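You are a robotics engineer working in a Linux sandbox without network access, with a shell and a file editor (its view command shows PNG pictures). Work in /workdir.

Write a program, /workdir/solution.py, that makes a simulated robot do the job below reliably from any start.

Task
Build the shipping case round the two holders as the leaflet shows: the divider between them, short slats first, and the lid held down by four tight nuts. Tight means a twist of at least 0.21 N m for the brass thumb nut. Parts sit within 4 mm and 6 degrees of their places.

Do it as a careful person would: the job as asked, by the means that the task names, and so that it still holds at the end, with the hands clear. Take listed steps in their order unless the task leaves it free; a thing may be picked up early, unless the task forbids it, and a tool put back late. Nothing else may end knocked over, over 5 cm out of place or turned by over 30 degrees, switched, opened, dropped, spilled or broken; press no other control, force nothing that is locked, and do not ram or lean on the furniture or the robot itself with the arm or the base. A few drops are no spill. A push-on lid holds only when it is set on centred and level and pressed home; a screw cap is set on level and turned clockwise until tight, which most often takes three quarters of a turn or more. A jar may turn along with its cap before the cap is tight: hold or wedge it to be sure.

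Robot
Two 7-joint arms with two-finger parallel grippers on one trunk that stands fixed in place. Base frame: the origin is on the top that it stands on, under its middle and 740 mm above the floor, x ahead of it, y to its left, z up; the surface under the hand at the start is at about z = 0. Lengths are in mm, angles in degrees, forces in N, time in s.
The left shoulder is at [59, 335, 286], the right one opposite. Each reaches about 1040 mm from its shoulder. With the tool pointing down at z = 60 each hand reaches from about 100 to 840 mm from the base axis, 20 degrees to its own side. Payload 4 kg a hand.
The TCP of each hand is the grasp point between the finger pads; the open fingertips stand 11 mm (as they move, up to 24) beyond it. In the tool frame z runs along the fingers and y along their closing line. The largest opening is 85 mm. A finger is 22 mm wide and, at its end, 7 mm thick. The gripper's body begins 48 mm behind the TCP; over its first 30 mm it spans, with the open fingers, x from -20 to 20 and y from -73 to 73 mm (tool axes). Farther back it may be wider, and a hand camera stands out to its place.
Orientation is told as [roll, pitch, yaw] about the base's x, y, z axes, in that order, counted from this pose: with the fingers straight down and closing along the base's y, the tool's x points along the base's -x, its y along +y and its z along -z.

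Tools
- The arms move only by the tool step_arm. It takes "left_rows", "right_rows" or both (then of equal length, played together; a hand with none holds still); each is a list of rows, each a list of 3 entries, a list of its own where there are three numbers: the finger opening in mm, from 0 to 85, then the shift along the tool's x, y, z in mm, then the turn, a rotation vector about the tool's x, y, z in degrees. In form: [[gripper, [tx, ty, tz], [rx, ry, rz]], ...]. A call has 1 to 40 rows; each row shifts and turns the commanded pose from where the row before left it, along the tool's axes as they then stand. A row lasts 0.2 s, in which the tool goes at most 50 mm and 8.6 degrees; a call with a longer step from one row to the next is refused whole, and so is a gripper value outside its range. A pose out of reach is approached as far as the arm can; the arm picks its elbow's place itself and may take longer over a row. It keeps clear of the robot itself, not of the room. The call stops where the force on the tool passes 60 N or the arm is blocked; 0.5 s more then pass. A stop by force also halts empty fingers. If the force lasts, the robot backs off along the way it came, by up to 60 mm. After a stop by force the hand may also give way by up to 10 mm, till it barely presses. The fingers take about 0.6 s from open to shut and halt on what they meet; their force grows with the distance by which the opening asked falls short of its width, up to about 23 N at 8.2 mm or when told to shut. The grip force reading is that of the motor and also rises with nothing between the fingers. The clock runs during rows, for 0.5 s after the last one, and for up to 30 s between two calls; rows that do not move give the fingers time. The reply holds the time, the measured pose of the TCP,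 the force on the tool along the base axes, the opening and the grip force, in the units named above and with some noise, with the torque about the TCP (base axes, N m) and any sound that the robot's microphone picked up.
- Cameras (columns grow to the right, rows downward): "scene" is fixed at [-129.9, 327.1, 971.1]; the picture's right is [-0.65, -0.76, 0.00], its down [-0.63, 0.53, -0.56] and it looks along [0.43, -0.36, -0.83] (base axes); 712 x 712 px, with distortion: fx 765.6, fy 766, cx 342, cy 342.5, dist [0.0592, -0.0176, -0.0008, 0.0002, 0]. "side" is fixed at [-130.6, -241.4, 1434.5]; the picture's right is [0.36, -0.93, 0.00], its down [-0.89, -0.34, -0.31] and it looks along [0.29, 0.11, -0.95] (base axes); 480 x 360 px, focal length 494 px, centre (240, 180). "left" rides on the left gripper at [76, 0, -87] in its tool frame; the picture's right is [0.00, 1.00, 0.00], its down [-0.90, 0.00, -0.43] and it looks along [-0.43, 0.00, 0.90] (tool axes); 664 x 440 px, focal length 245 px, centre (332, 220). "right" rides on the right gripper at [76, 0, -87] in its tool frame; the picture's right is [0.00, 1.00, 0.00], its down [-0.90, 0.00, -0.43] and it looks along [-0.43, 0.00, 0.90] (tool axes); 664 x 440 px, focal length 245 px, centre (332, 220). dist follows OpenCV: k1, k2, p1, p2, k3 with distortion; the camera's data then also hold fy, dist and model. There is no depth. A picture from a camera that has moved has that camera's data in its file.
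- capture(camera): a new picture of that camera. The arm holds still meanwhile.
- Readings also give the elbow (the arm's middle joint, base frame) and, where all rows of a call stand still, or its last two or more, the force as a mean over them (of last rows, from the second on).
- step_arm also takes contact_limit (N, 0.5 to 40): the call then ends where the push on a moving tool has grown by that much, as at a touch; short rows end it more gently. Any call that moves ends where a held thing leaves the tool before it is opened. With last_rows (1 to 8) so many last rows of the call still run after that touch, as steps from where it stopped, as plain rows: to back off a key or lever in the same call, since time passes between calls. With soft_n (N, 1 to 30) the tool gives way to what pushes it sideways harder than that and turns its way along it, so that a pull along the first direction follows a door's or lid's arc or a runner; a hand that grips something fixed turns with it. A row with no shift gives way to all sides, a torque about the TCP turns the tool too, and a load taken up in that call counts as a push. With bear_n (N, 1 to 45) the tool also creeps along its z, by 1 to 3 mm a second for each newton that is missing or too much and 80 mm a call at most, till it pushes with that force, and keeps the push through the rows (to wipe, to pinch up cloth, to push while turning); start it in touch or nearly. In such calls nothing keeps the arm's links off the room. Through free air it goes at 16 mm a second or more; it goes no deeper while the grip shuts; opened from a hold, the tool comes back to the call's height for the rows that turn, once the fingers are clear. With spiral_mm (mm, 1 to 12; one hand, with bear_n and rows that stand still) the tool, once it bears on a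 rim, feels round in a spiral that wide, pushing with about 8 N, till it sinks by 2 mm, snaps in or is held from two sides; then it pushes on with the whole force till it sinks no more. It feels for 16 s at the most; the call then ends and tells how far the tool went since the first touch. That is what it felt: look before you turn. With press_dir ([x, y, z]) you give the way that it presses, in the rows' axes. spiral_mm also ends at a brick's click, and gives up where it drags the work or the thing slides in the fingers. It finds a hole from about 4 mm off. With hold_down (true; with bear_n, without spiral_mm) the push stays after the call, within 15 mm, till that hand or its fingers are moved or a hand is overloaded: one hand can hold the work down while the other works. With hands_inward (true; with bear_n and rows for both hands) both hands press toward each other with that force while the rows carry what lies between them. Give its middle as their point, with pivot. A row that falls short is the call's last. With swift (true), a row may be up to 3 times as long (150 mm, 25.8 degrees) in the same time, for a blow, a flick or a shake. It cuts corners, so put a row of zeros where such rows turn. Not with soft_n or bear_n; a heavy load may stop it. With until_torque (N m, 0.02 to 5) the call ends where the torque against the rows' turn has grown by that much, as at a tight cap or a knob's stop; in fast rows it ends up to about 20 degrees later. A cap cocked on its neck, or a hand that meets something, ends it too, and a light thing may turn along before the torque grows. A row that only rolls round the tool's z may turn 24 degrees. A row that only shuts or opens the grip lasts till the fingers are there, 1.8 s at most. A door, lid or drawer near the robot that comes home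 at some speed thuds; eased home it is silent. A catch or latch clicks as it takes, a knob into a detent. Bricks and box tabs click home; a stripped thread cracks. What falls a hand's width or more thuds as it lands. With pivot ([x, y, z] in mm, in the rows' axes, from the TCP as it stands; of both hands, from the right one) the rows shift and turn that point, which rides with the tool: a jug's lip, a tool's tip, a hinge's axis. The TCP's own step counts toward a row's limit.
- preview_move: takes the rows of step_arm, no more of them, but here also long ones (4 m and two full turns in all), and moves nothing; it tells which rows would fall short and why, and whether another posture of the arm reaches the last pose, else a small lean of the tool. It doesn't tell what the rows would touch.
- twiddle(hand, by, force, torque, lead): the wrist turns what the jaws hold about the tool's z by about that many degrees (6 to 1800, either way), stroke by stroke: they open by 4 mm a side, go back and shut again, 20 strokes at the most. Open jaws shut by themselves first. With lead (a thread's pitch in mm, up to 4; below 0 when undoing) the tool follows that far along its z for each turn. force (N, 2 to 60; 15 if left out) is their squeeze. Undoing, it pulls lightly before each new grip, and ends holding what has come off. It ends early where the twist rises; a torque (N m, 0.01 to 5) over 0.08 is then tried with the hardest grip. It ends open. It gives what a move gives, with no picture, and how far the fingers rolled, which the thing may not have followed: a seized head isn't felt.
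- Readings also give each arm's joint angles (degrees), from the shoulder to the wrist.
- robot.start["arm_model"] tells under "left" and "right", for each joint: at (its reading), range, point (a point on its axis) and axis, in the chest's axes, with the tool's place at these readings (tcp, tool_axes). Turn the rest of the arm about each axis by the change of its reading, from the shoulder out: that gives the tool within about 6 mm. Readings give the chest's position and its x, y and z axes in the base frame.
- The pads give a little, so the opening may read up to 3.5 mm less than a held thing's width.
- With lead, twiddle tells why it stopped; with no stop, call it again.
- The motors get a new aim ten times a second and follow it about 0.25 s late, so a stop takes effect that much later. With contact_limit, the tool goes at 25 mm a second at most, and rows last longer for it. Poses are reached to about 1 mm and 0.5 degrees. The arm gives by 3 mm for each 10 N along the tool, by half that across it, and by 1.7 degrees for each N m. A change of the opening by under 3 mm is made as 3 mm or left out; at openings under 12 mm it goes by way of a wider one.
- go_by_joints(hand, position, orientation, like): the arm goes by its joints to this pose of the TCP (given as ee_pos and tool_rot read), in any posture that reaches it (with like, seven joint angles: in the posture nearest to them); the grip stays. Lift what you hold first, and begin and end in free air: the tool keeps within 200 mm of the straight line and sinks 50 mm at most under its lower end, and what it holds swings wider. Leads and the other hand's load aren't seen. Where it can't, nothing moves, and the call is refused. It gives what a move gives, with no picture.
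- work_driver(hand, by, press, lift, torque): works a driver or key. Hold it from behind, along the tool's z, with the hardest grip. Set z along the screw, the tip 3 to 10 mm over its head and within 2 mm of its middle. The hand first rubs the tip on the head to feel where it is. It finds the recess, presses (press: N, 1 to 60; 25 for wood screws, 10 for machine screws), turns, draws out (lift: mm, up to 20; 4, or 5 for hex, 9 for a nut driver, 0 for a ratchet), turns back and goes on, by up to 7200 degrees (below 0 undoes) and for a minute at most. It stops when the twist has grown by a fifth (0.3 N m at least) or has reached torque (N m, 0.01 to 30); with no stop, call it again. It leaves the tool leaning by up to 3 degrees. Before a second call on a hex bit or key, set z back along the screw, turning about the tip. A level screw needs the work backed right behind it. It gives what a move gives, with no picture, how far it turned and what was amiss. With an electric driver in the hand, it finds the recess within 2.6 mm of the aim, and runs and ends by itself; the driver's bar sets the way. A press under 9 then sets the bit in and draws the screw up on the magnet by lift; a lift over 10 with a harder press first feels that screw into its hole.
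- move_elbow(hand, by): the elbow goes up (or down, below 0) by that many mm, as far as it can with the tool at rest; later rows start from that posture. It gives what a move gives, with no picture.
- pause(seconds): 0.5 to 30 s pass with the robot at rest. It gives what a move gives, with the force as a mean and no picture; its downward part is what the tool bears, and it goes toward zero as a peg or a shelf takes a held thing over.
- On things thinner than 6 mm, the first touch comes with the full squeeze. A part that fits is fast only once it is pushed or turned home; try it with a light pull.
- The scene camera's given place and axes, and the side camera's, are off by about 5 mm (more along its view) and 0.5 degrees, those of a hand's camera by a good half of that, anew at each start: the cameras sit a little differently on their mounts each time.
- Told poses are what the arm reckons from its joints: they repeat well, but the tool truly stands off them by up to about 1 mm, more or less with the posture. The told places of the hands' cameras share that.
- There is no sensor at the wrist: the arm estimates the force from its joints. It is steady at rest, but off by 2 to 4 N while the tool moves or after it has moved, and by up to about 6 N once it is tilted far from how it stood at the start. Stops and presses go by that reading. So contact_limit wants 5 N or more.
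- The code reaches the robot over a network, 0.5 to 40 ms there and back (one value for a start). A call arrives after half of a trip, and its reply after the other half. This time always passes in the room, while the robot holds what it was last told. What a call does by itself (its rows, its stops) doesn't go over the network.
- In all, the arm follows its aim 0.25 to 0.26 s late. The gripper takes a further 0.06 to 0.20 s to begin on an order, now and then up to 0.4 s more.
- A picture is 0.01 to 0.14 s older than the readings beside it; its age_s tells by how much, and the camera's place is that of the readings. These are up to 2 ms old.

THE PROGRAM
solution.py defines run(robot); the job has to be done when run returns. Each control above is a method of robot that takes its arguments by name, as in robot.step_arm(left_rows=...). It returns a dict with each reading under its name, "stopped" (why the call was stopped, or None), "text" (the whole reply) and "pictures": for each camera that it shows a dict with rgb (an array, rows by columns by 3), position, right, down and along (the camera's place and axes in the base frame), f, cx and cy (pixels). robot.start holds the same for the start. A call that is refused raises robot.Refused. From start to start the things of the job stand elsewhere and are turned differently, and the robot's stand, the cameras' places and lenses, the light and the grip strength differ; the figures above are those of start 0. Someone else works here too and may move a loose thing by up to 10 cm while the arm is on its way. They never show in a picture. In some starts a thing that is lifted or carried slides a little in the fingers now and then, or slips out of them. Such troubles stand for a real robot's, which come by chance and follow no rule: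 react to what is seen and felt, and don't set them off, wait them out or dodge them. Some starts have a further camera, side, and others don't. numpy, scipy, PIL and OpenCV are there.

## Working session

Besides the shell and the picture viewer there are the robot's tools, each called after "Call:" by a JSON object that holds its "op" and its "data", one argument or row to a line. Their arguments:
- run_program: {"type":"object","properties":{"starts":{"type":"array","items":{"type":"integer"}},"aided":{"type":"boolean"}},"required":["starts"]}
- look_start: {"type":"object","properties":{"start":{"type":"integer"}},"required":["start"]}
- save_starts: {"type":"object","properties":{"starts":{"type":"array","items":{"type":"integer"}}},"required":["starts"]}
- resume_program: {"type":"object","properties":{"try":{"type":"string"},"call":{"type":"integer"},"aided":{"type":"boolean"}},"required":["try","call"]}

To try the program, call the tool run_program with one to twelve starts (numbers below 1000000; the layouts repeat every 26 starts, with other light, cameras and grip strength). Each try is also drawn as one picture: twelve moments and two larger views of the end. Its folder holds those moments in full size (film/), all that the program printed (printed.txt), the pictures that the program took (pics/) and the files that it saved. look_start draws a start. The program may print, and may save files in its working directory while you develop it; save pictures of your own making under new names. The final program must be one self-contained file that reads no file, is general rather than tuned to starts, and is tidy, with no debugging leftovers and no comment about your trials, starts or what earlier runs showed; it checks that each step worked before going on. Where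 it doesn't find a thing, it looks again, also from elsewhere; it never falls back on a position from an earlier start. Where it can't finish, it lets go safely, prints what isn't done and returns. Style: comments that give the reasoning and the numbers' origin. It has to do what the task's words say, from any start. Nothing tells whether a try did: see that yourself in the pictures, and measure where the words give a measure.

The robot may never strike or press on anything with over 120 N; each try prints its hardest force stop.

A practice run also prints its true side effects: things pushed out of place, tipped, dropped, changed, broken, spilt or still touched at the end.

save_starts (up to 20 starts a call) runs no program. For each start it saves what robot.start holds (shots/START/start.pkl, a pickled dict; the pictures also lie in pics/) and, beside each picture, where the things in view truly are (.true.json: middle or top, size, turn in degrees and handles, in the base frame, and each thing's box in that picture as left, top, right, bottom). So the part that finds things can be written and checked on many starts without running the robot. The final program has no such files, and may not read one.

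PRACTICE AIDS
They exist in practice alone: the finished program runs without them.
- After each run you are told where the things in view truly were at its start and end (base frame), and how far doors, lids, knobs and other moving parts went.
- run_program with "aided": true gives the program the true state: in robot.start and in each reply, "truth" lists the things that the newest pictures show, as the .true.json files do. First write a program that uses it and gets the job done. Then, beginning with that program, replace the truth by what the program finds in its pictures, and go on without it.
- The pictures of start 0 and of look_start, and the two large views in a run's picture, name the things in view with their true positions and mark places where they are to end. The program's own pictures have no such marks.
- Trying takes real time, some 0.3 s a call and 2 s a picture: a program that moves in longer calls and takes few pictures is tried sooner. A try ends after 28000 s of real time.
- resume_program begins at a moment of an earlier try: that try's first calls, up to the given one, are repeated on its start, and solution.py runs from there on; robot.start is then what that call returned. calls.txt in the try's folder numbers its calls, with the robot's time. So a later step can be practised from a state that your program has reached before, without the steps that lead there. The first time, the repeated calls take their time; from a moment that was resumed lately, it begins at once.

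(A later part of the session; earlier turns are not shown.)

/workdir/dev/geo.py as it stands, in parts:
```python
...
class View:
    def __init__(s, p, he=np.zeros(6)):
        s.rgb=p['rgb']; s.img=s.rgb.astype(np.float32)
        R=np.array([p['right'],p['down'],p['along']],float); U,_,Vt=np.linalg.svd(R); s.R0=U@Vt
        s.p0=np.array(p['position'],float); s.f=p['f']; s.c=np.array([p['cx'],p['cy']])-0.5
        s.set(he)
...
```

```bash
cd /workdir
cat > dev/p1_geometry.py <<'EOF'
"""Builds the shipping case: divider, two holders, twelve slats, lid and four thumb nuts.

All seeing is done with the hand cameras. Their mounts are calibrated first; after that every
part is found by laying its known edges over the pictures, on the table before it is gripped
and again in the fingers before it is set down. Lengths are in mm, angles in degrees; a pose
is a 4 x 4 matrix.
"""
import copy
import itertools

import cv2
import numpy as np
from scipy import ndimage
from scipy.spatial.transform import Rotation

# Sizes of the parts, triangulated from close pictures. The case's frame lies on the table
# under the middle of its floor, with x along the short side and y along the long one.
ROD_X, ROD_Y, ROD_TOP, ROD_RADIUS = 62.0, 103.0, 199.0, 4.0
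PLATE_X, PLATE_Y = 77.0, 118.0          # half sizes of the floor and of the lid
FLOOR_TOP = 12.0
SLAT_WIDTH, SLAT_HEIGHT, HOLE_RADIUS = 18.0, 27.0, 5.1
LID_THICKNESS, HANDLE_TOP = 8.0, 34.0
LID_SEAT = FLOOR_TOP + 6 * SLAT_HEIGHT
NUT_RADIUS, NUT_HEIGHT, THREAD_PITCH = 13.0, 15.0, 1.25
NUT_SEAT = LID_SEAT + LID_THICKNESS
HOLDER_Y = 47.0                         # middles of the blocks that the holders go over
HOLDER_HEIGHT, HOLDER_TAPER = 158.0, 3.8
DIVIDER_HEIGHT, STAND_BOTTOM = 140.0, 6.0
RODS = [np.array([sx * ROD_X, sy * ROD_Y]) for sy in (-1, 1) for sx in (1, -1)]

X, Y, Z = np.eye(3)


# ---------------------------------------------------------------- poses and solids

def pose(x=0.0, y=0.0, z=0.0, roll=0.0, pitch=0.0, yaw=0.0):
    out = np.eye(4)
    out[:3, :3] = Rotation.from_euler("xyz", [roll, pitch, yaw], degrees=True).as_matrix()
    out[:3, 3] = x, y, z
    return out


def twist(step):
    """The pose of a shift and a rotation vector."""
    out = pose(*step[:3])
    out[:3, :3] = Rotation.from_rotvec(step[3:], degrees=True).as_matrix()
    return out


def untwist(frame):
    return np.r_[frame[:3, 3], Rotation.from_matrix(frame[:3, :3]).as_rotvec(degrees=True)]


def angles(frame):
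    """Roll, pitch and yaw of a pose."""
    return Rotation.from_matrix(frame[:3, :3]).as_euler("xyz", degrees=True)


def shifted(frame, shift):
    """The pose moved along the base's axes."""
    return pose(*shift) @ frame


def inverse(frame):
    return np.linalg.inv(frame)


def carry(frame, points):
    return np.asarray(points, float) @ frame[:3, :3].T + frame[:3, 3]


def unit(vectors):
    vectors = np.asarray(vectors, float)
    return vectors / (np.linalg.norm(vectors, axis=-1, keepdims=True) + 1e-12)


def apart(a, b):
    """Level distance between two poses."""
    return float(np.linalg.norm(a[:2, 3] - b[:2, 3]))


def box(xs, ys, zs, frame=np.eye(4)):
    """A solid: six planes (n, d), with n.p + d < 0 inside."""
    planes = [np.r_[sign * axis, -sign * bound]
              for axis, span in zip((X, Y, Z), (xs, ys, zs))
              for sign, bound in ((-1, min(span)), (1, max(span)))]
    return np.array(planes) @ inverse(frame)


def moved(solids, frame):
    return np.reshape(solids, (-1, 6, 4)) @ inverse(frame)


def clearance(points, solids):
    """How far the points stay outside the solids (never more than the true distance)."""
    if len(solids) == 0:
        return np.inf
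    depth = solids[:, :, :3] @ np.reshape(points, (-1, 3)).T + solids[:, :, 3:]
    return float(depth.max(axis=1).min())


def hidden(points, eye, solids, margin=1.0):
    """For each point: does the sight line from the eye pass through a solid before it?"""
    if len(solids) == 0:
        return np.zeros(len(points), bool)
    at_eye = (solids[:, :, :3] @ eye + solids[:, :, 3] - margin)[:, :, None]
    slope = solids[:, :, :3] @ (points - eye).T
    cut = -at_eye / np.where(np.abs(slope) < 1e-9, 1e-9, slope)
    enter = np.where(slope < 0, cut, 0.0).max(axis=1)
    leave = np.where(slope >= 0, cut, np.inf).min(axis=1)
    before = 1.0 - 4.0 / np.linalg.norm(points - eye, axis=1)
    return (enter < np.minimum(leave, before)).any(axis=0)


# ---------------------------------------------------------------- the gripper's shape

def finger_joint(opening):
    """(y, z) in the tool frame of the pin that carries a finger. It swings on a 57.5 mm link,
    which gives the stated 11 to 24 mm by which the tips stand beyond the TCP."""
    y = 7.5 + opening / 2
    return y, -77.5 + np.sqrt(57.5 ** 2 - (y - 13.2) ** 2)


def tip_reach(opening):
    return finger_joint(opening)[1] + 44.5


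def gripper_pieces(opening):
    """The gripper as boxes (x span, y span, z span, frame) in the tool frame."""
    y, z = finger_joint(opening)
    crank = np.radians(33.3) - np.arcsin((y - 13.2) / 57.5)
    elbow = (30.6 + 31.7 * np.cos(crank), -83.5 + 31.7 * np.sin(crank))
    links = [((13.2, -77.5), (y, z), 19.5, 6.0), (elbow, (y + 18, z - 6.5), 13.5, 6.0),
             ((y + 18, z - 6.5), (y, z), 11.0, 6.0), ((y + 3, z), (y - 2, z + 26), 11.0, 5.0)]
    pieces = []
    for side in (pose(), pose(yaw=180)):
        pieces.append(((-11, 11), (opening / 2, opening / 2 + 7), (z + 5, z + 44.5), side))
        for (y0, z0), (y1, z1), half_x, half in links:
            along = pose(0, y0, z0, roll=np.degrees(np.arctan2(y0 - y1, z1 - z0)))
            length = np.hypot(y1 - y0, z1 - z0)
            pieces.append(((-half_x, half_x), (-half, half), (-half, length + 2), side @ along))
    pieces.append(((-30, 30), (-38, 38), (-150, -66), pose()))
    return pieces


def gripper_solids(opening):
    return np.array([box(*piece) for piece in gripper_pieces(opening)])


def gripper_points(opening):
    """Points on the gripper, its camera and the wrist, for testing how near they come to things."""
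    pieces = gripper_pieces(opening) + [((58, 96), (-22, 22), (-115, -78), pose()),
                                        ((-48, 85), (-48, 48), (-260, -135), pose())]
    clouds = []
    for *spans, frame in pieces:
        ticks = [np.linspace(a, b, int(np.clip(abs(b - a) // 9 + 2, 2, 6))) for a, b in spans]
        clouds.append(carry(frame, list(itertools.product(*ticks))))
    return np.vstack(clouds)


# ---------------------------------------------------------------- the parts' shapes

def edge(a, b, faces, count=None, drop=(0, 0, 0), radius=0.0):
    """Sample points of a straight edge, as rows of: point, direction, the normals of the two
    faces that meet there, the way across the second face, and a radius for the flank of a rod."""
    a, b = np.array(a, float), np.array(b, float)
    length = np.linalg.norm(b - a)
    count = count or int(np.clip(length // 6, 2, 30))
    inset = min(0.3, 3.0 / length)
    return [np.r_[a + (b - a) * t, unit(b - a), faces[0], faces[1], drop, radius]
            for t in np.linspace(inset, 1 - inset, count)]


def ring(x, y, z, radius, count=16):
    """The rim of a hole, or of a disc, in a face that looks up."""
    turns = np.linspace(0, 2 * np.pi, count, endpoint=False)
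    return [np.r_[x + radius * c, y + radius * s, z, -s, c, 0, Z, Z, 0, 0, 0, 0]
            for c, s in zip(np.cos(turns), np.sin(turns))]


def top_face(xs, ys, z, height, ends=None):
    """The four upper edges of a block."""
    down = (0, 0, -height)
    rows = []
    for x, out in zip(sorted(xs), (-X, X)):
        rows += edge((x, ys[0], z), (x, ys[1], z), (Z, out), ends, down)
    for y, out in zip(sorted(ys), (-Y, Y)):
        rows += edge((xs[0], y, z), (xs[1], y, z), (Z, out), None, down)
    return rows


class Shape:
    """A kind of part: the edges to look for, the solids it fills, points that lie on its wood,
    the height of its origin when it rests on the table, and the turn after which it repeats."""

    def __init__(self, name, edges, solids, inner, rest=0.0, period=180):
        self.name, self.rest, self.period = name, rest, period
        self.edges, self.solids, self.inner = np.array(edges), np.array(solids), np.array(inner, float)


def slat_shape(name, span):
    """The origin is the slat's middle; its holes lie at x = +-span, 15 mm from its ends."""
    half, side, top = span + 15, SLAT_WIDTH / 2, SLAT_HEIGHT / 2
    edges = top_face((-half, half), (-side, side), top, SLAT_HEIGHT, ends=4)
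    edges += ring(span, 0, top, HOLE_RADIUS) + ring(-span, 0, top, HOLE_RADIUS)
    shape = Shape(name, edges, [box((-half, half), (-side, side), (-top, top))],
                  [(x, 0, top) for x in np.linspace(12 - span, span - 12, 9)], rest=top)
    shape.span = span
    return shape


def lid_shape():
    top = LID_THICKNESS
    edges = top_face((-PLATE_X, PLATE_X), (-PLATE_Y, PLATE_Y), top, top)
    for x, y in RODS:
        edges += ring(x, y, top, HOLE_RADIUS, 20)
    solids = [box((-PLATE_X, PLATE_X), (-PLATE_Y, PLATE_Y), (0, top)),
              box((-9, 9), (-50, 50), (top, HANDLE_TOP))]
    return Shape("lid", edges, solids, [(x, y, top) for x in (-66, 0, 66) for y in (-85, 85)])


def case_shape():
    edges = top_face((-PLATE_X, PLATE_X), (-PLATE_Y, PLATE_Y), FLOOR_TOP, FLOOR_TOP)
    solids = [box((-PLATE_X, PLATE_X), (-PLATE_Y, PLATE_Y), (0, FLOOR_TOP))]
    for sign in (-1, 1):                # the rails beside the divider's slot
        for y in (5.8, 12.0):
            edges += edge((-40, sign * y, 34), (40, sign * y, 34), (Z, Z), 8)
    for x, y in RODS:
        for side in (-1, 1):
            edges += edge((x, y, 30), (x, y, ROD_TOP - 2), (Z, Z), 24, radius=side * ROD_RADIUS)
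        solids.append(box((x - 4, x + 4), (y - 4, y + 4), (0, ROD_TOP)))
    return Shape("case", edges, solids, [(x, y, FLOOR_TOP) for x in (-55, 55) for y in (-70, 0, 70)])


def holder_shape():
    """An open tube that widens upward, known by its scalloped rim. The wide boards face y."""
    edges, solids, inner = [], [], []
    for turn in (pose(), pose(yaw=180)):
        rim = [[(x, y + (z - 144) * 0.066, z) for x, z in
                ((-48, 157), (-42, 157), (-27.4, 144), (27.4, 144), (42, 157), (48, 157))]
               for y in (32.4, 39.4)]
        rim += [[(x + (z - 146.5) * 0.07, y, z) for y, z in
                 ((-31, 155.5), (-17, 146.5), (17, 146.5), (31, 155.5))] for x in (39.6, 46.3)]
        for line in rim:
            line = carry(turn, line)
            for a, b in zip(line, line[1:]):
                edges += edge(a, b, (Z, Z), int(np.linalg.norm(b - a) // 5 + 1))
        inner += list(carry(turn, [(-20, 35.9, 144), (20, 35.9, 144), (43, -10, 146.5), (43, 10, 146.5)]))
        for low, high, half in ((0, 75, 38), (75, 144, 44)):
            solids.append(box((-half, half), (-7, 0), (low, high), turn @ pose(y=29.9, roll=-HOLDER_TAPER)))
            solids.append(box((-7, 0), (6 - half, half - 6), (low, high), turn @ pose(x=34.5, pitch=4.6)))
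        for x in (-1, 1):
            solids.append(box((34 * x, 48 * x), (25, 40), (144, HOLDER_HEIGHT), turn))
    return Shape("holder", edges, solids, inner)


def divider_shape():
    """The origin is the middle of the card's lower edge, which runs along x."""
    top = DIVIDER_HEIGHT
    edges = top_face((-50, 50), (-3, 3), top, top, ends=2)
    for sx, sy in itertools.product((-1, 1), repeat=2):
        edges += edge((50 * sx, 3 * sy, 30), (50 * sx, 3 * sy, top), (sx * X, sy * Y), 10)
    return Shape("divider", edges, [box((-50, 50), (-3, 3), (0, top))],
                 [(x, 0, z) for x in (-42, 0, 42) for z in (60, 100, top)], rest=STAND_BOTTOM)


def nut_shape():
    edges = ring(0, 0, NUT_HEIGHT, NUT_RADIUS, 32) + ring(0, 0, NUT_HEIGHT, 3.8, 16)
    solids = [box((-12, 12), (-12, 12), (0, NUT_HEIGHT))]
    return Shape("nut", edges, solids, [row[:3] for row in ring(0, 0, NUT_HEIGHT, 8.5, 6)], period=0)


SHORT, LONG = slat_shape("short slat", ROD_X), slat_shape("long slat", ROD_Y)
LID, CASE, HOLDER, DIVIDER, NUT = lid_shape(), case_shape(), holder_shape(), divider_shape(), nut_shape()


class Part:
    """A shape at a pose; support is the share of its edges that the pictures bore out."""

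    def __init__(self, shape, frame, support=1.0):
        self.shape, self.pose, self.support = shape, frame, support

    def solids(self):
        return moved(self.shape.solids, self.pose)


def solids_of(parts):
    return np.concatenate([np.zeros((0, 6, 4))] + [part.solids() for part in parts])


EOF
cat > dev/p2_vision.py <<'EOF'
# ---------------------------------------------------------------- seeing

def sample(image, pixels):
    """The image at fractional pixel places."""
    flat = np.reshape(pixels, (-1, pixels.shape[-2], 2)).astype(np.float32)
    out = cv2.remap(image, flat, None, cv2.INTER_LINEAR, borderMode=cv2.BORDER_REPLICATE)
    return out.reshape(pixels.shape[:-1] + image.shape[2:])


def edge_field(image, blur):
    """Edges as double-angle vectors of length 0 to 1. Summed along a line's normal they
    reward an edge that runs with the line and punish one that crosses it."""
    gx, gy = (cv2.Sobel(image, cv2.CV_32F, *order, scale=1 / 8) for order in ((1, 0), (0, 1)))
    xx, yy, xy = (gx * gx).sum(2), (gy * gy).sum(2), (gx * gy).sum(2)
    field = np.dstack([xx - yy, 2 * xy]) / (xx + yy + 9.0 ** 2)[..., None]    # grain stays under 9 a pixel
    return cv2.GaussianBlur(field, (0, 0), blur)


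class View:
    """A hand camera's picture, with where the camera and the tool were."""

    def __init__(self, picture, tool, opening, mount):
        self.image = cv2.GaussianBlur(np.asarray(picture["rgb"], np.float32), (0, 0), 0.5)
        self.focal = picture["f"]
        self.centre = np.array([picture["cx"], picture["cy"]]) - 0.5
        axes = Rotation.from_matrix(np.array([picture[key] for key in ("right", "down", "along")]).T)
        self.told = pose(*picture["position"])
        self.told[:3, :3] = axes.as_matrix()
        self.camera = self.told @ twist(mount)
        self.tool, self.opening = tool, opening
        # Wood and brass are redder than the green mat, whose own tint depends on the camera.
        red, green = self.image[..., 0], self.image[..., 1]
        warmth = (red - green) / (red + green + 20)
        self.warmth = warmth - np.percentile(warmth[:240][green[:240] > 40], 12)

    @property
    def eye(self):
        return self.camera[:3, 3]

    def in_hand(self):
        """The same view counted from the tool, for a part that rides in the fingers."""
        view = copy.copy(self)
        view.camera, view.tool = inverse(self.tool) @ self.camera, pose()
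        return view

    def depth(self, points):
        return (points - self.eye) @ self.camera[:3, 2]

    def project(self, points):
        local = (points - self.eye) @ self.camera[:3, :3]
        return local[..., :2] / np.maximum(local[..., 2:], 1.0) * self.focal + self.centre

    def within(self, pixels, border=4):
        height, width = self.image.shape[:2]
        return ((pixels >= border) & (pixels < (width - border, height - border))).all(axis=-1)

    def sees(self, points, solids=()):
        blocks = np.concatenate([moved(gripper_solids(self.opening), self.tool), np.reshape(solids, (-1, 6, 4))])
        return self.within(self.project(points)) & (self.depth(points) > 20) & ~hidden(points, self.eye, blocks)

    def free_pixels(self):
        """1 where the picture isn't covered by the gripper."""
        free = np.ones(self.image.shape[:2], np.float32)
        for *spans, frame in gripper_pieces(self.opening):
            corners = carry(frame, list(itertools.product(*spans)))
            corners[:, 2] = np.maximum(corners[:, 2], -85)      # the rest is behind the camera
            hull = cv2.convexHull(self.project(carry(self.tool, corners)).astype(np.int32))
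            cv2.fillConvexPoly(free, hull, 0)
        return cv2.erode(free, np.ones((9, 9), np.uint8))

    def plane(self, xs, ys, z):
        """Pixels of a level grid of points."""
        grid = np.stack(np.broadcast_arrays(xs[None, :], ys[:, None], z), axis=-1)
        return self.project(grid)


def trace(view, edges, frame):
    """Where a part's edge samples lie, in space and in the picture, and their normals there."""
    points, along = carry(frame, edges[:, :3]), edges[:, 3:6] @ frame[:3, :3].T
    points = points + edges[:, 15:] * unit(np.cross(along, view.eye - points))
    pixels = view.project(points)
    normals = unit(view.project(points + 0.1 * along) - pixels)[:, ::-1] * (1, -1)
    return points, pixels, normals


def usable_edges(view, edges, frame, solids):
    """The samples that this view shows, without those whose side face is seen so nearly
    edge-on that its two edges blur into one."""
    points, pixels, normals = trace(view, edges, frame)
    sight = unit(view.eye - points) @ frame[:3, :3]
    first, second = (edges[:, 6:9] * sight).sum(1), (edges[:, 9:12] * sight).sum(1)
    flank = np.abs(((view.project(points + edges[:, 12:15] @ frame[:3, :3].T) - pixels) * normals).sum(1))
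    blurred = (second > 0) & (flank > 0.4) & (flank < 3.0)
    facing = (first > 0.1) | (second > 0.1) | (edges[:, 15] != 0)
    return edges[facing & ~blurred & view.sees(points, solids)]


def find_steps(view, pixels, normals, reach):
    """Along each normal, the offset of the best colour step within reach, and its steepness."""
    ticks = np.arange(-reach - 2.5, reach + 2.51, 0.25)
    line = pixels[:, None] + normals[:, None] * ticks[:, None]
    along = (normals[:, ::-1] * (1, -1))[:, None]
    profile = sum(sample(view.image, line + k * along) for k in (-0.8, 0, 0.8)) / 3

    def steepness(values):
        return 4 * np.linalg.norm(ndimage.gaussian_filter1d(values, 1.5, axis=1, order=1), axis=2)

    slope = steepness(profile)
    peaks = (slope == ndimage.maximum_filter1d(slope, 5, axis=1)) & (np.abs(ticks) <= reach + 0.5)
    merit = np.sqrt(slope) * peaks / (1 + 0.5 * (ticks / reach) ** 2)
    best, rows = merit.argmax(1), np.arange(len(pixels))
    # The lens blurs light, not grey levels: only with the gamma undone is the step's middle
    # where the edge is.
    slope_of_light = steepness((profile / 255) ** 2.2) * (np.abs(ticks - ticks[best, None]) <= 1.75)
    weight = np.maximum(slope_of_light - 0.6 * slope_of_light.max(1, keepdims=True), 0) + 1e-12
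    return (weight * ticks).sum(1) / weight.sum(1), slope[rows, best] * (merit[rows, best] > 0)


LYING = (10, 10, 1.0, 0.3, 0.3, 6)      # how far a fit may move a part that rests on something level


def fit(shape, guess, views, freedom=LYING, solids=(), reaches=(4, 2.5, 1.5, 1.5)):
    """Moves the shape from the guess until its edges lie on the pictures' edges."""
    step, stiffness = np.zeros(6), np.diag(1 / np.array(freedom, float) ** 2)
    edges = [usable_edges(view, shape.edges, guess, solids) for view in views]
    pairs = [(view, rows) for view, rows in zip(views, edges) if len(rows)]
    if sum(map(len, edges)) < 12:
        return Part(shape, guess, 0.0)
    for reach in reaches:
        frame, slopes, offsets, strengths = guess @ twist(step), [], [], []
        for view, rows in pairs:
            points, pixels, normals = trace(view, rows, frame)
            offset, strength = find_steps(view, pixels, normals, reach)
            outward = (normals * (pixels - view.centre)).sum(1, keepdims=True)
            by_shift = np.hstack([normals * view.focal, -outward]) @ view.camera[:3, :3].T
            by_shift /= view.depth(points)[:, None]
            by_turn = np.radians(np.cross(points - frame[:3, 3], by_shift))
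            slopes.append(np.hstack([by_shift @ guess[:3, :3], by_turn @ guess[:3, :3]]))
            offsets.append(offset)
            strengths.append(strength)
        slopes, offsets, found = np.vstack(slopes), np.hstack(offsets), np.hstack(strengths) > 5
        change = np.zeros(6)
        for scale in (reach, reach / 2, reach / 4, reach / 4):
            weight = found / (1 + ((offsets - slopes @ change) / scale) ** 2) ** 2 / 0.7 ** 2
            change = np.linalg.solve(slopes.T * weight @ slopes + stiffness,
                                     slopes.T * weight @ offsets - stiffness @ step)
        step = step + change
    support = np.mean(found & (np.abs(offsets - slopes @ change) < 0.7))
    return Part(shape, guess @ twist(step), float(support))


def woodenness(part, views, solids=()):
    """The share of the part's inner points that don't show the mat's colour."""
    points, votes = carry(part.pose, part.shape.inner), []
    for view in views:
        pixels = view.project(points)
        bright = sample(view.image, pixels).min(axis=1) > 215       # a glint has no colour
        votes += list(((sample(view.warmth, pixels) > 0.045) | bright)[view.sees(points, solids)])
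    return float(np.mean(votes)) if votes else 0.0


def level_template(shape, yaw):
    """The shape's level edges, turned: their places, their heights in steps of 4 mm below the
    topmost one, and their normals as double-angle vectors."""
    rows = shape.edges[(np.abs(shape.edges[:, 5]) < 0.8)]
    turn = pose(z=shape.rest, yaw=yaw)
    points, along = carry(turn, rows[:, :3]), rows[:, 3:6] @ turn[:3, :3].T
    double = 2 * np.arctan2(along[:, 0], -along[:, 1])
    top = points[:, 2].max()
    heights = np.round(top - 4 * np.round((top - points[:, 2]) / 4 - 1e-6), 1)
    return points[:, :2], heights, np.c_[np.cos(double), np.sin(double)].astype(np.float32)


def candidates(shape, views, region, count):
    """Rough poses of a shape that rests on the table in region = (x0, x1, y0, y1). The pictures
    are laid onto the planes of its edges, where only edges at that height agree between them."""
    cell = 2.0 if shape.period else 1.0
    places, heights, _ = level_template(shape, 0)
    extent = np.linalg.norm(places, axis=1).max()
    pad = int(extent / cell) + 2
    xs, ys = (np.arange(a - pad * cell, b + pad * cell, cell) for a, b in (region[:2], region[2:]))
    fields = {z: np.zeros((len(ys), len(xs), 3), np.float32) for z in set(heights)}
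    for view in views:
        free = view.free_pixels()
        for z, total in fields.items():
            pixels = view.plane(xs, ys, z)
            seen = cv2.erode(sample(free, pixels) * view.within(pixels), np.ones((5, 5), np.uint8))
            total += np.dstack([edge_field(sample(view.image, pixels), 0.9) * seen[..., None], seen])
    fields = {z: [total[..., k] / np.maximum(total[..., 2], 1) for k in (0, 1)] for z, total in fields.items()}
    best = np.full((len(ys) - 2 * pad, len(xs) - 2 * pad), -1.0, np.float32)
    best_yaw = np.zeros_like(best)
    for yaw in np.arange(0, shape.period or 1, np.degrees(1.8 * cell / extent)):
        score = np.zeros_like(best)
        places, heights, normals = level_template(shape, yaw)
        for (i, j), z, normal in zip(np.round(places / cell).astype(int) + pad, heights, normals):
            for field, weight in zip(fields[z], normal):
                score += weight * field[j:j + best.shape[0], i:i + best.shape[1]]
        score /= len(places)
        best_yaw[score > best] = yaw
        best = np.maximum(best, score)
    rows, columns = np.nonzero((best == ndimage.maximum_filter(best, 7)) & (best > 0.1))
    order = np.argsort(-best[rows, columns])[:count]
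    return [pose(xs[columns[k] + pad], ys[rows[k] + pad], shape.rest, yaw=best_yaw[rows[k], columns[k]])
            for k in order]


def detect(shape, views, region, count, solids=(), least=0.6):
    """Up to count parts of this shape that rest on the table in the region, the clearest first."""
    fits = [fit(shape, guess, views, solids=solids) for guess in candidates(shape, views, region, 2 * count + 5)]
    parts = []
    for part in sorted(fits, key=lambda part: -part.support):
        inner = carry(part.pose, shape.inner)
        if (part.support >= least and woodenness(part, views, solids) > 0.75
                and clearance(inner, solids_of(parts)) > 5):
            parts.append(part)
    return parts[:count]


def holes_in(view, z):
    """Middles of the dark round holes in the faces that lie z above the table."""
    xs, ys = np.arange(60.0, 560), np.arange(-700.0, 700)
    pixels = view.plane(xs, ys, z)
    sharp = np.linalg.norm(np.gradient(pixels, axis=1), axis=2) > 0.45      # a hole spans 4 pixels or more
    red = sample(view.image[..., 0], pixels)
    radius = np.hypot(*np.mgrid[-8:9, -8:9])
    core = cv2.filter2D(red, -1, (radius < 3.3) / np.sum(radius < 3.3))
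    collar = cv2.erode(cv2.GaussianBlur(red, (0, 0), 0.8), ((radius > 6.6) & (radius < 7.6)).astype(np.uint8))
    contrast = (collar - core) / (collar + 20) * (sharp & view.within(pixels, 12))
    hole = Shape("hole", ring(0, 0, 0, HOLE_RADIUS, 24), [], [])
    fits = [fit(hole, pose(xs[i], ys[j], z), [view], (5, 5, 0.01, 0.01, 0.01, 0.01), reaches=(2, 1.5))
            for j, i in zip(*np.nonzero((contrast == ndimage.maximum_filter(contrast, 11)) & (contrast > 0.25)))]
    return [part.pose[:3, 3] for part in fits if part.support > 0.85]


def calibrate(views):
    """The correction of a hand camera's told pose that makes the slats' and the lid's holes
    stand still from view to view. Also gives how many sightings agree with it."""
    points, sightings = [], []
    for k, view in enumerate(views):
        for place in holes_in(view, SLAT_HEIGHT):
            sightings.append((k, view.project(place), place))
    # A sight line belongs to a hole if it meets the others at the slats' or at the lid's height.
    used = set()
    for z in (SLAT_HEIGHT, LID_THICKNESS):
        places = np.array([views[k].eye + (place - views[k].eye) * (views[k].eye[2] - z) / (views[k].eye[2] - place[2])
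                           for k, _, place in sightings]).reshape(-1, 3)
        for place in places:
            near = [n for n in np.nonzero(np.linalg.norm(places - place, axis=1) < 11)[0] if n not in used]
            if len({sightings[n][0] for n in near}) == len(near) >= 3:
                used.update(near)
                points.append((places[near].mean(axis=0), [sightings[n][:2] for n in near]))
    if len(points) < 4:
        return np.zeros(6), 0
    which = np.array([(n, k) for n, (_, seen) in enumerate(points) for k, _ in seen])
    pixels = np.array([pixel for _, seen in points for _, pixel in seen])
    told = np.array([view.told for view in views])
    start = np.r_[np.zeros(6), np.ravel([place for place, _ in points])]
    spread = np.r_[5, 5, 8, 0.5, 0.5, 0.5, np.full(3 * len(points), 50)]

    def errors(values):
        cameras = inverse(told @ twist(values[:6]))[which[:, 1]]
        local = np.einsum("nij,nj->ni", cameras[:, :3, :3], values[6:].reshape(-1, 3)[which[:, 0]]) + cameras[:, :3, 3]
        return np.r_[np.ravel(local[:, :2] / local[:, 2:] * views[0].focal + views[0].centre - pixels),
                     0.15 * (values - start) / spread]

    values = start.copy()
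    for scale in (10, 5, 2, 1, 0.5, 0.3, 0.3):
        error = errors(values)
        slopes = np.array([(errors(values + 1e-3 * axis) - error) / 1e-3 for axis in np.eye(len(values))]).T
        weight = 1 / (1 + (error / scale) ** 2)
        weight[pixels.size:] = 1
        values -= np.linalg.solve(slopes.T * weight @ slopes, slopes.T * weight @ error)
    return values[:6], int(np.sum(np.abs(errors(values)[:pixels.size]).reshape(-1, 2).max(axis=1) < 0.5))


EOF
cat > dev/t2.py <<'EOF'
import pickle,time
exec(open('/workdir/dev/p1_geometry.py').read()+open('/workdir/dev/p2_vision.py').read())
L=pickle.load(open('/workdir/runs/004_start0/log.pkl','rb'))
def mk(i,m):
    d=L[i]; h=list(d['pictures'])[0]; r=d['read']
    return View(d['pictures'][h],pose(*r[h+'_ee_pos'],*r[h+'_tool_rot'])@pose(pitch=180),r[h+'_grip_width'],m)
for h,ids in (('right',[0,2,4,6,21]),('left',[31,33,35,42])):
    t=time.time(); m,n=calibrate([mk(i,np.zeros(6)) for i in ids]); print(h,m.round(2),n,time.time()-t)
    vs=[mk(i,m) for i in ids+([23,27] if h=='right' else [37])]
    reg=(120,620,-680,100) if h=='right' else (120,620,-200,680)
    for sh,c in ((CASE,1),(LID,1),(SHORT,6),(LONG,6),(HOLDER,2),(DIVIDER,1),(NUT,4)):
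        t=time.time(); ps=detect(sh,vs,reg,c+1,least=.3)
        print(' ',sh.name,'%.1fs'%(time.time()-t),' '.join('(%.1f %.1f %.1f %.1f s%.2f)'%(*p.pose[:3,3],angles(p.pose)[2],p.support) for p in ps))
ims=[]
for i in (0,13,14,28,31,38):
    v=mk(i,m if i>30 else np.array([-1.9,-.9,8.3,0,0,0])); f=v.free_pixels(); im=v.image[...,::-1].copy(); im[f==0]=im[f==0]*1.5+[0,0,50]; ims.append(cv2.resize(im,None,fx=.7,fy=.7))
cv2.imwrite('/workdir/tmp/a.jpg',np.vstack([np.hstack(ims[:3]),np.hstack(ims[3:])]))
EOF
python3 dev/t2.py
```

```text
right [-1.91 -0.77  8.07 -0.24  0.09  0.01] 76 1.5245084762573242
  case 3.7s (404.9 -110.1 -0.7 -0.0 s0.77) (219.8 -140.7 -4.7 -0.2 s0.30)
  lid 4.3s (405.0 -110.2 3.2 -180.0 s0.57)
  short slat 2.7s (202.9 -402.2 13.4 2.1 s1.00) (205.1 -292.4 13.2 179.0 s1.00) (252.5 -347.3 13.3 174.8 s0.99) (235.5 -456.9 13.3 0.4 s0.99) (250.7 -497.3 13.5 177.1 s0.98) (218.9 -556.5 13.4 4.2 s0.98) (227.1 64.0 13.3 3.2 s0.78)
  long slat 3.3s (268.0 66.3 13.3 3.3 s0.99) (161.9 -403.6 13.4 2.1 s0.80) (211.5 -343.6 13.4 174.8 s0.78) (164.0 -291.7 13.2 179.1 s0.74) (292.1 -499.3 13.7 177.2 s0.59)
  holder 2.3s (406.9 -342.2 0.5 6.3 s0.83) (483.3 -475.5 0.5 5.1 s0.74)
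  divider 0.7s (487.8 -439.0 5.4 5.3 s0.38) (405.6 -307.2 4.9 5.5 s0.37)
  nut 1.1s (392.5 -503.0 -0.0 -0.0 s0.65) (518.8 46.5 0.5 0.0 s0.47) (530.3 89.0 0.1 -0.0 s0.40) (342.6 -7.5 0.4 -0.0 s0.34) (184.8 -138.8 -0.1 0.0 s0.33)
left [ 1.75 -1.27  0.51 -0.4   0.02  0.24] 34 0.8927271366119385
  case 4.2s (403.3 -111.1 -1.7 -0.1 s0.76) (165.0 -99.6 -3.6 1.8 s0.52)
  lid 4.6s (164.2 -100.8 -0.9 1.6 s1.00) (403.3 -111.5 1.9 179.9 s0.71)
  short slat 2.0s (357.1 376.5 11.9 21.0 s0.81) (325.9 116.9 11.9 3.6 s0.80) (307.7 219.2 11.8 174.6 s0.80) (327.6 174.9 11.7 2.5 s0.80) (326.6 278.0 11.6 2.8 s0.79) (307.9 68.9 11.9 3.0 s0.75)
  long slat 2.7s (318.9 361.9 11.7 21.0 s0.99) (285.6 275.9 11.7 2.8 s0.99) (285.1 114.3 11.6 3.6 s0.98) (266.8 223.1 11.7 174.6 s0.98) (286.6 173.0 11.7 2.6 s0.97) (267.0 66.6 11.9 3.1 s0.93)
  holder 2.0s (499.1 -35.5 0.2 131.5 s0.30)
  divider 0.7s (466.7 180.1 3.5 75.9 s0.96) (445.6 35.0 6.0 115.5 s0.37)
  nut 1.0s (572.3 263.3 -1.1 0.0 s0.86) (527.0 217.6 -1.4 -0.0 s0.57) (132.5 -89.3 -0.1 -0.0 s0.47) (569.9 -136.9 0.0 0.0 s0.44) (599.7 -46.0 -0.0 0.0 s0.42)[ WARN:0@38.526] global loadsave.cpp:1063 imwrite_ Unsupported depth image for selected encoder is fallbacked to CV_8U.
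```

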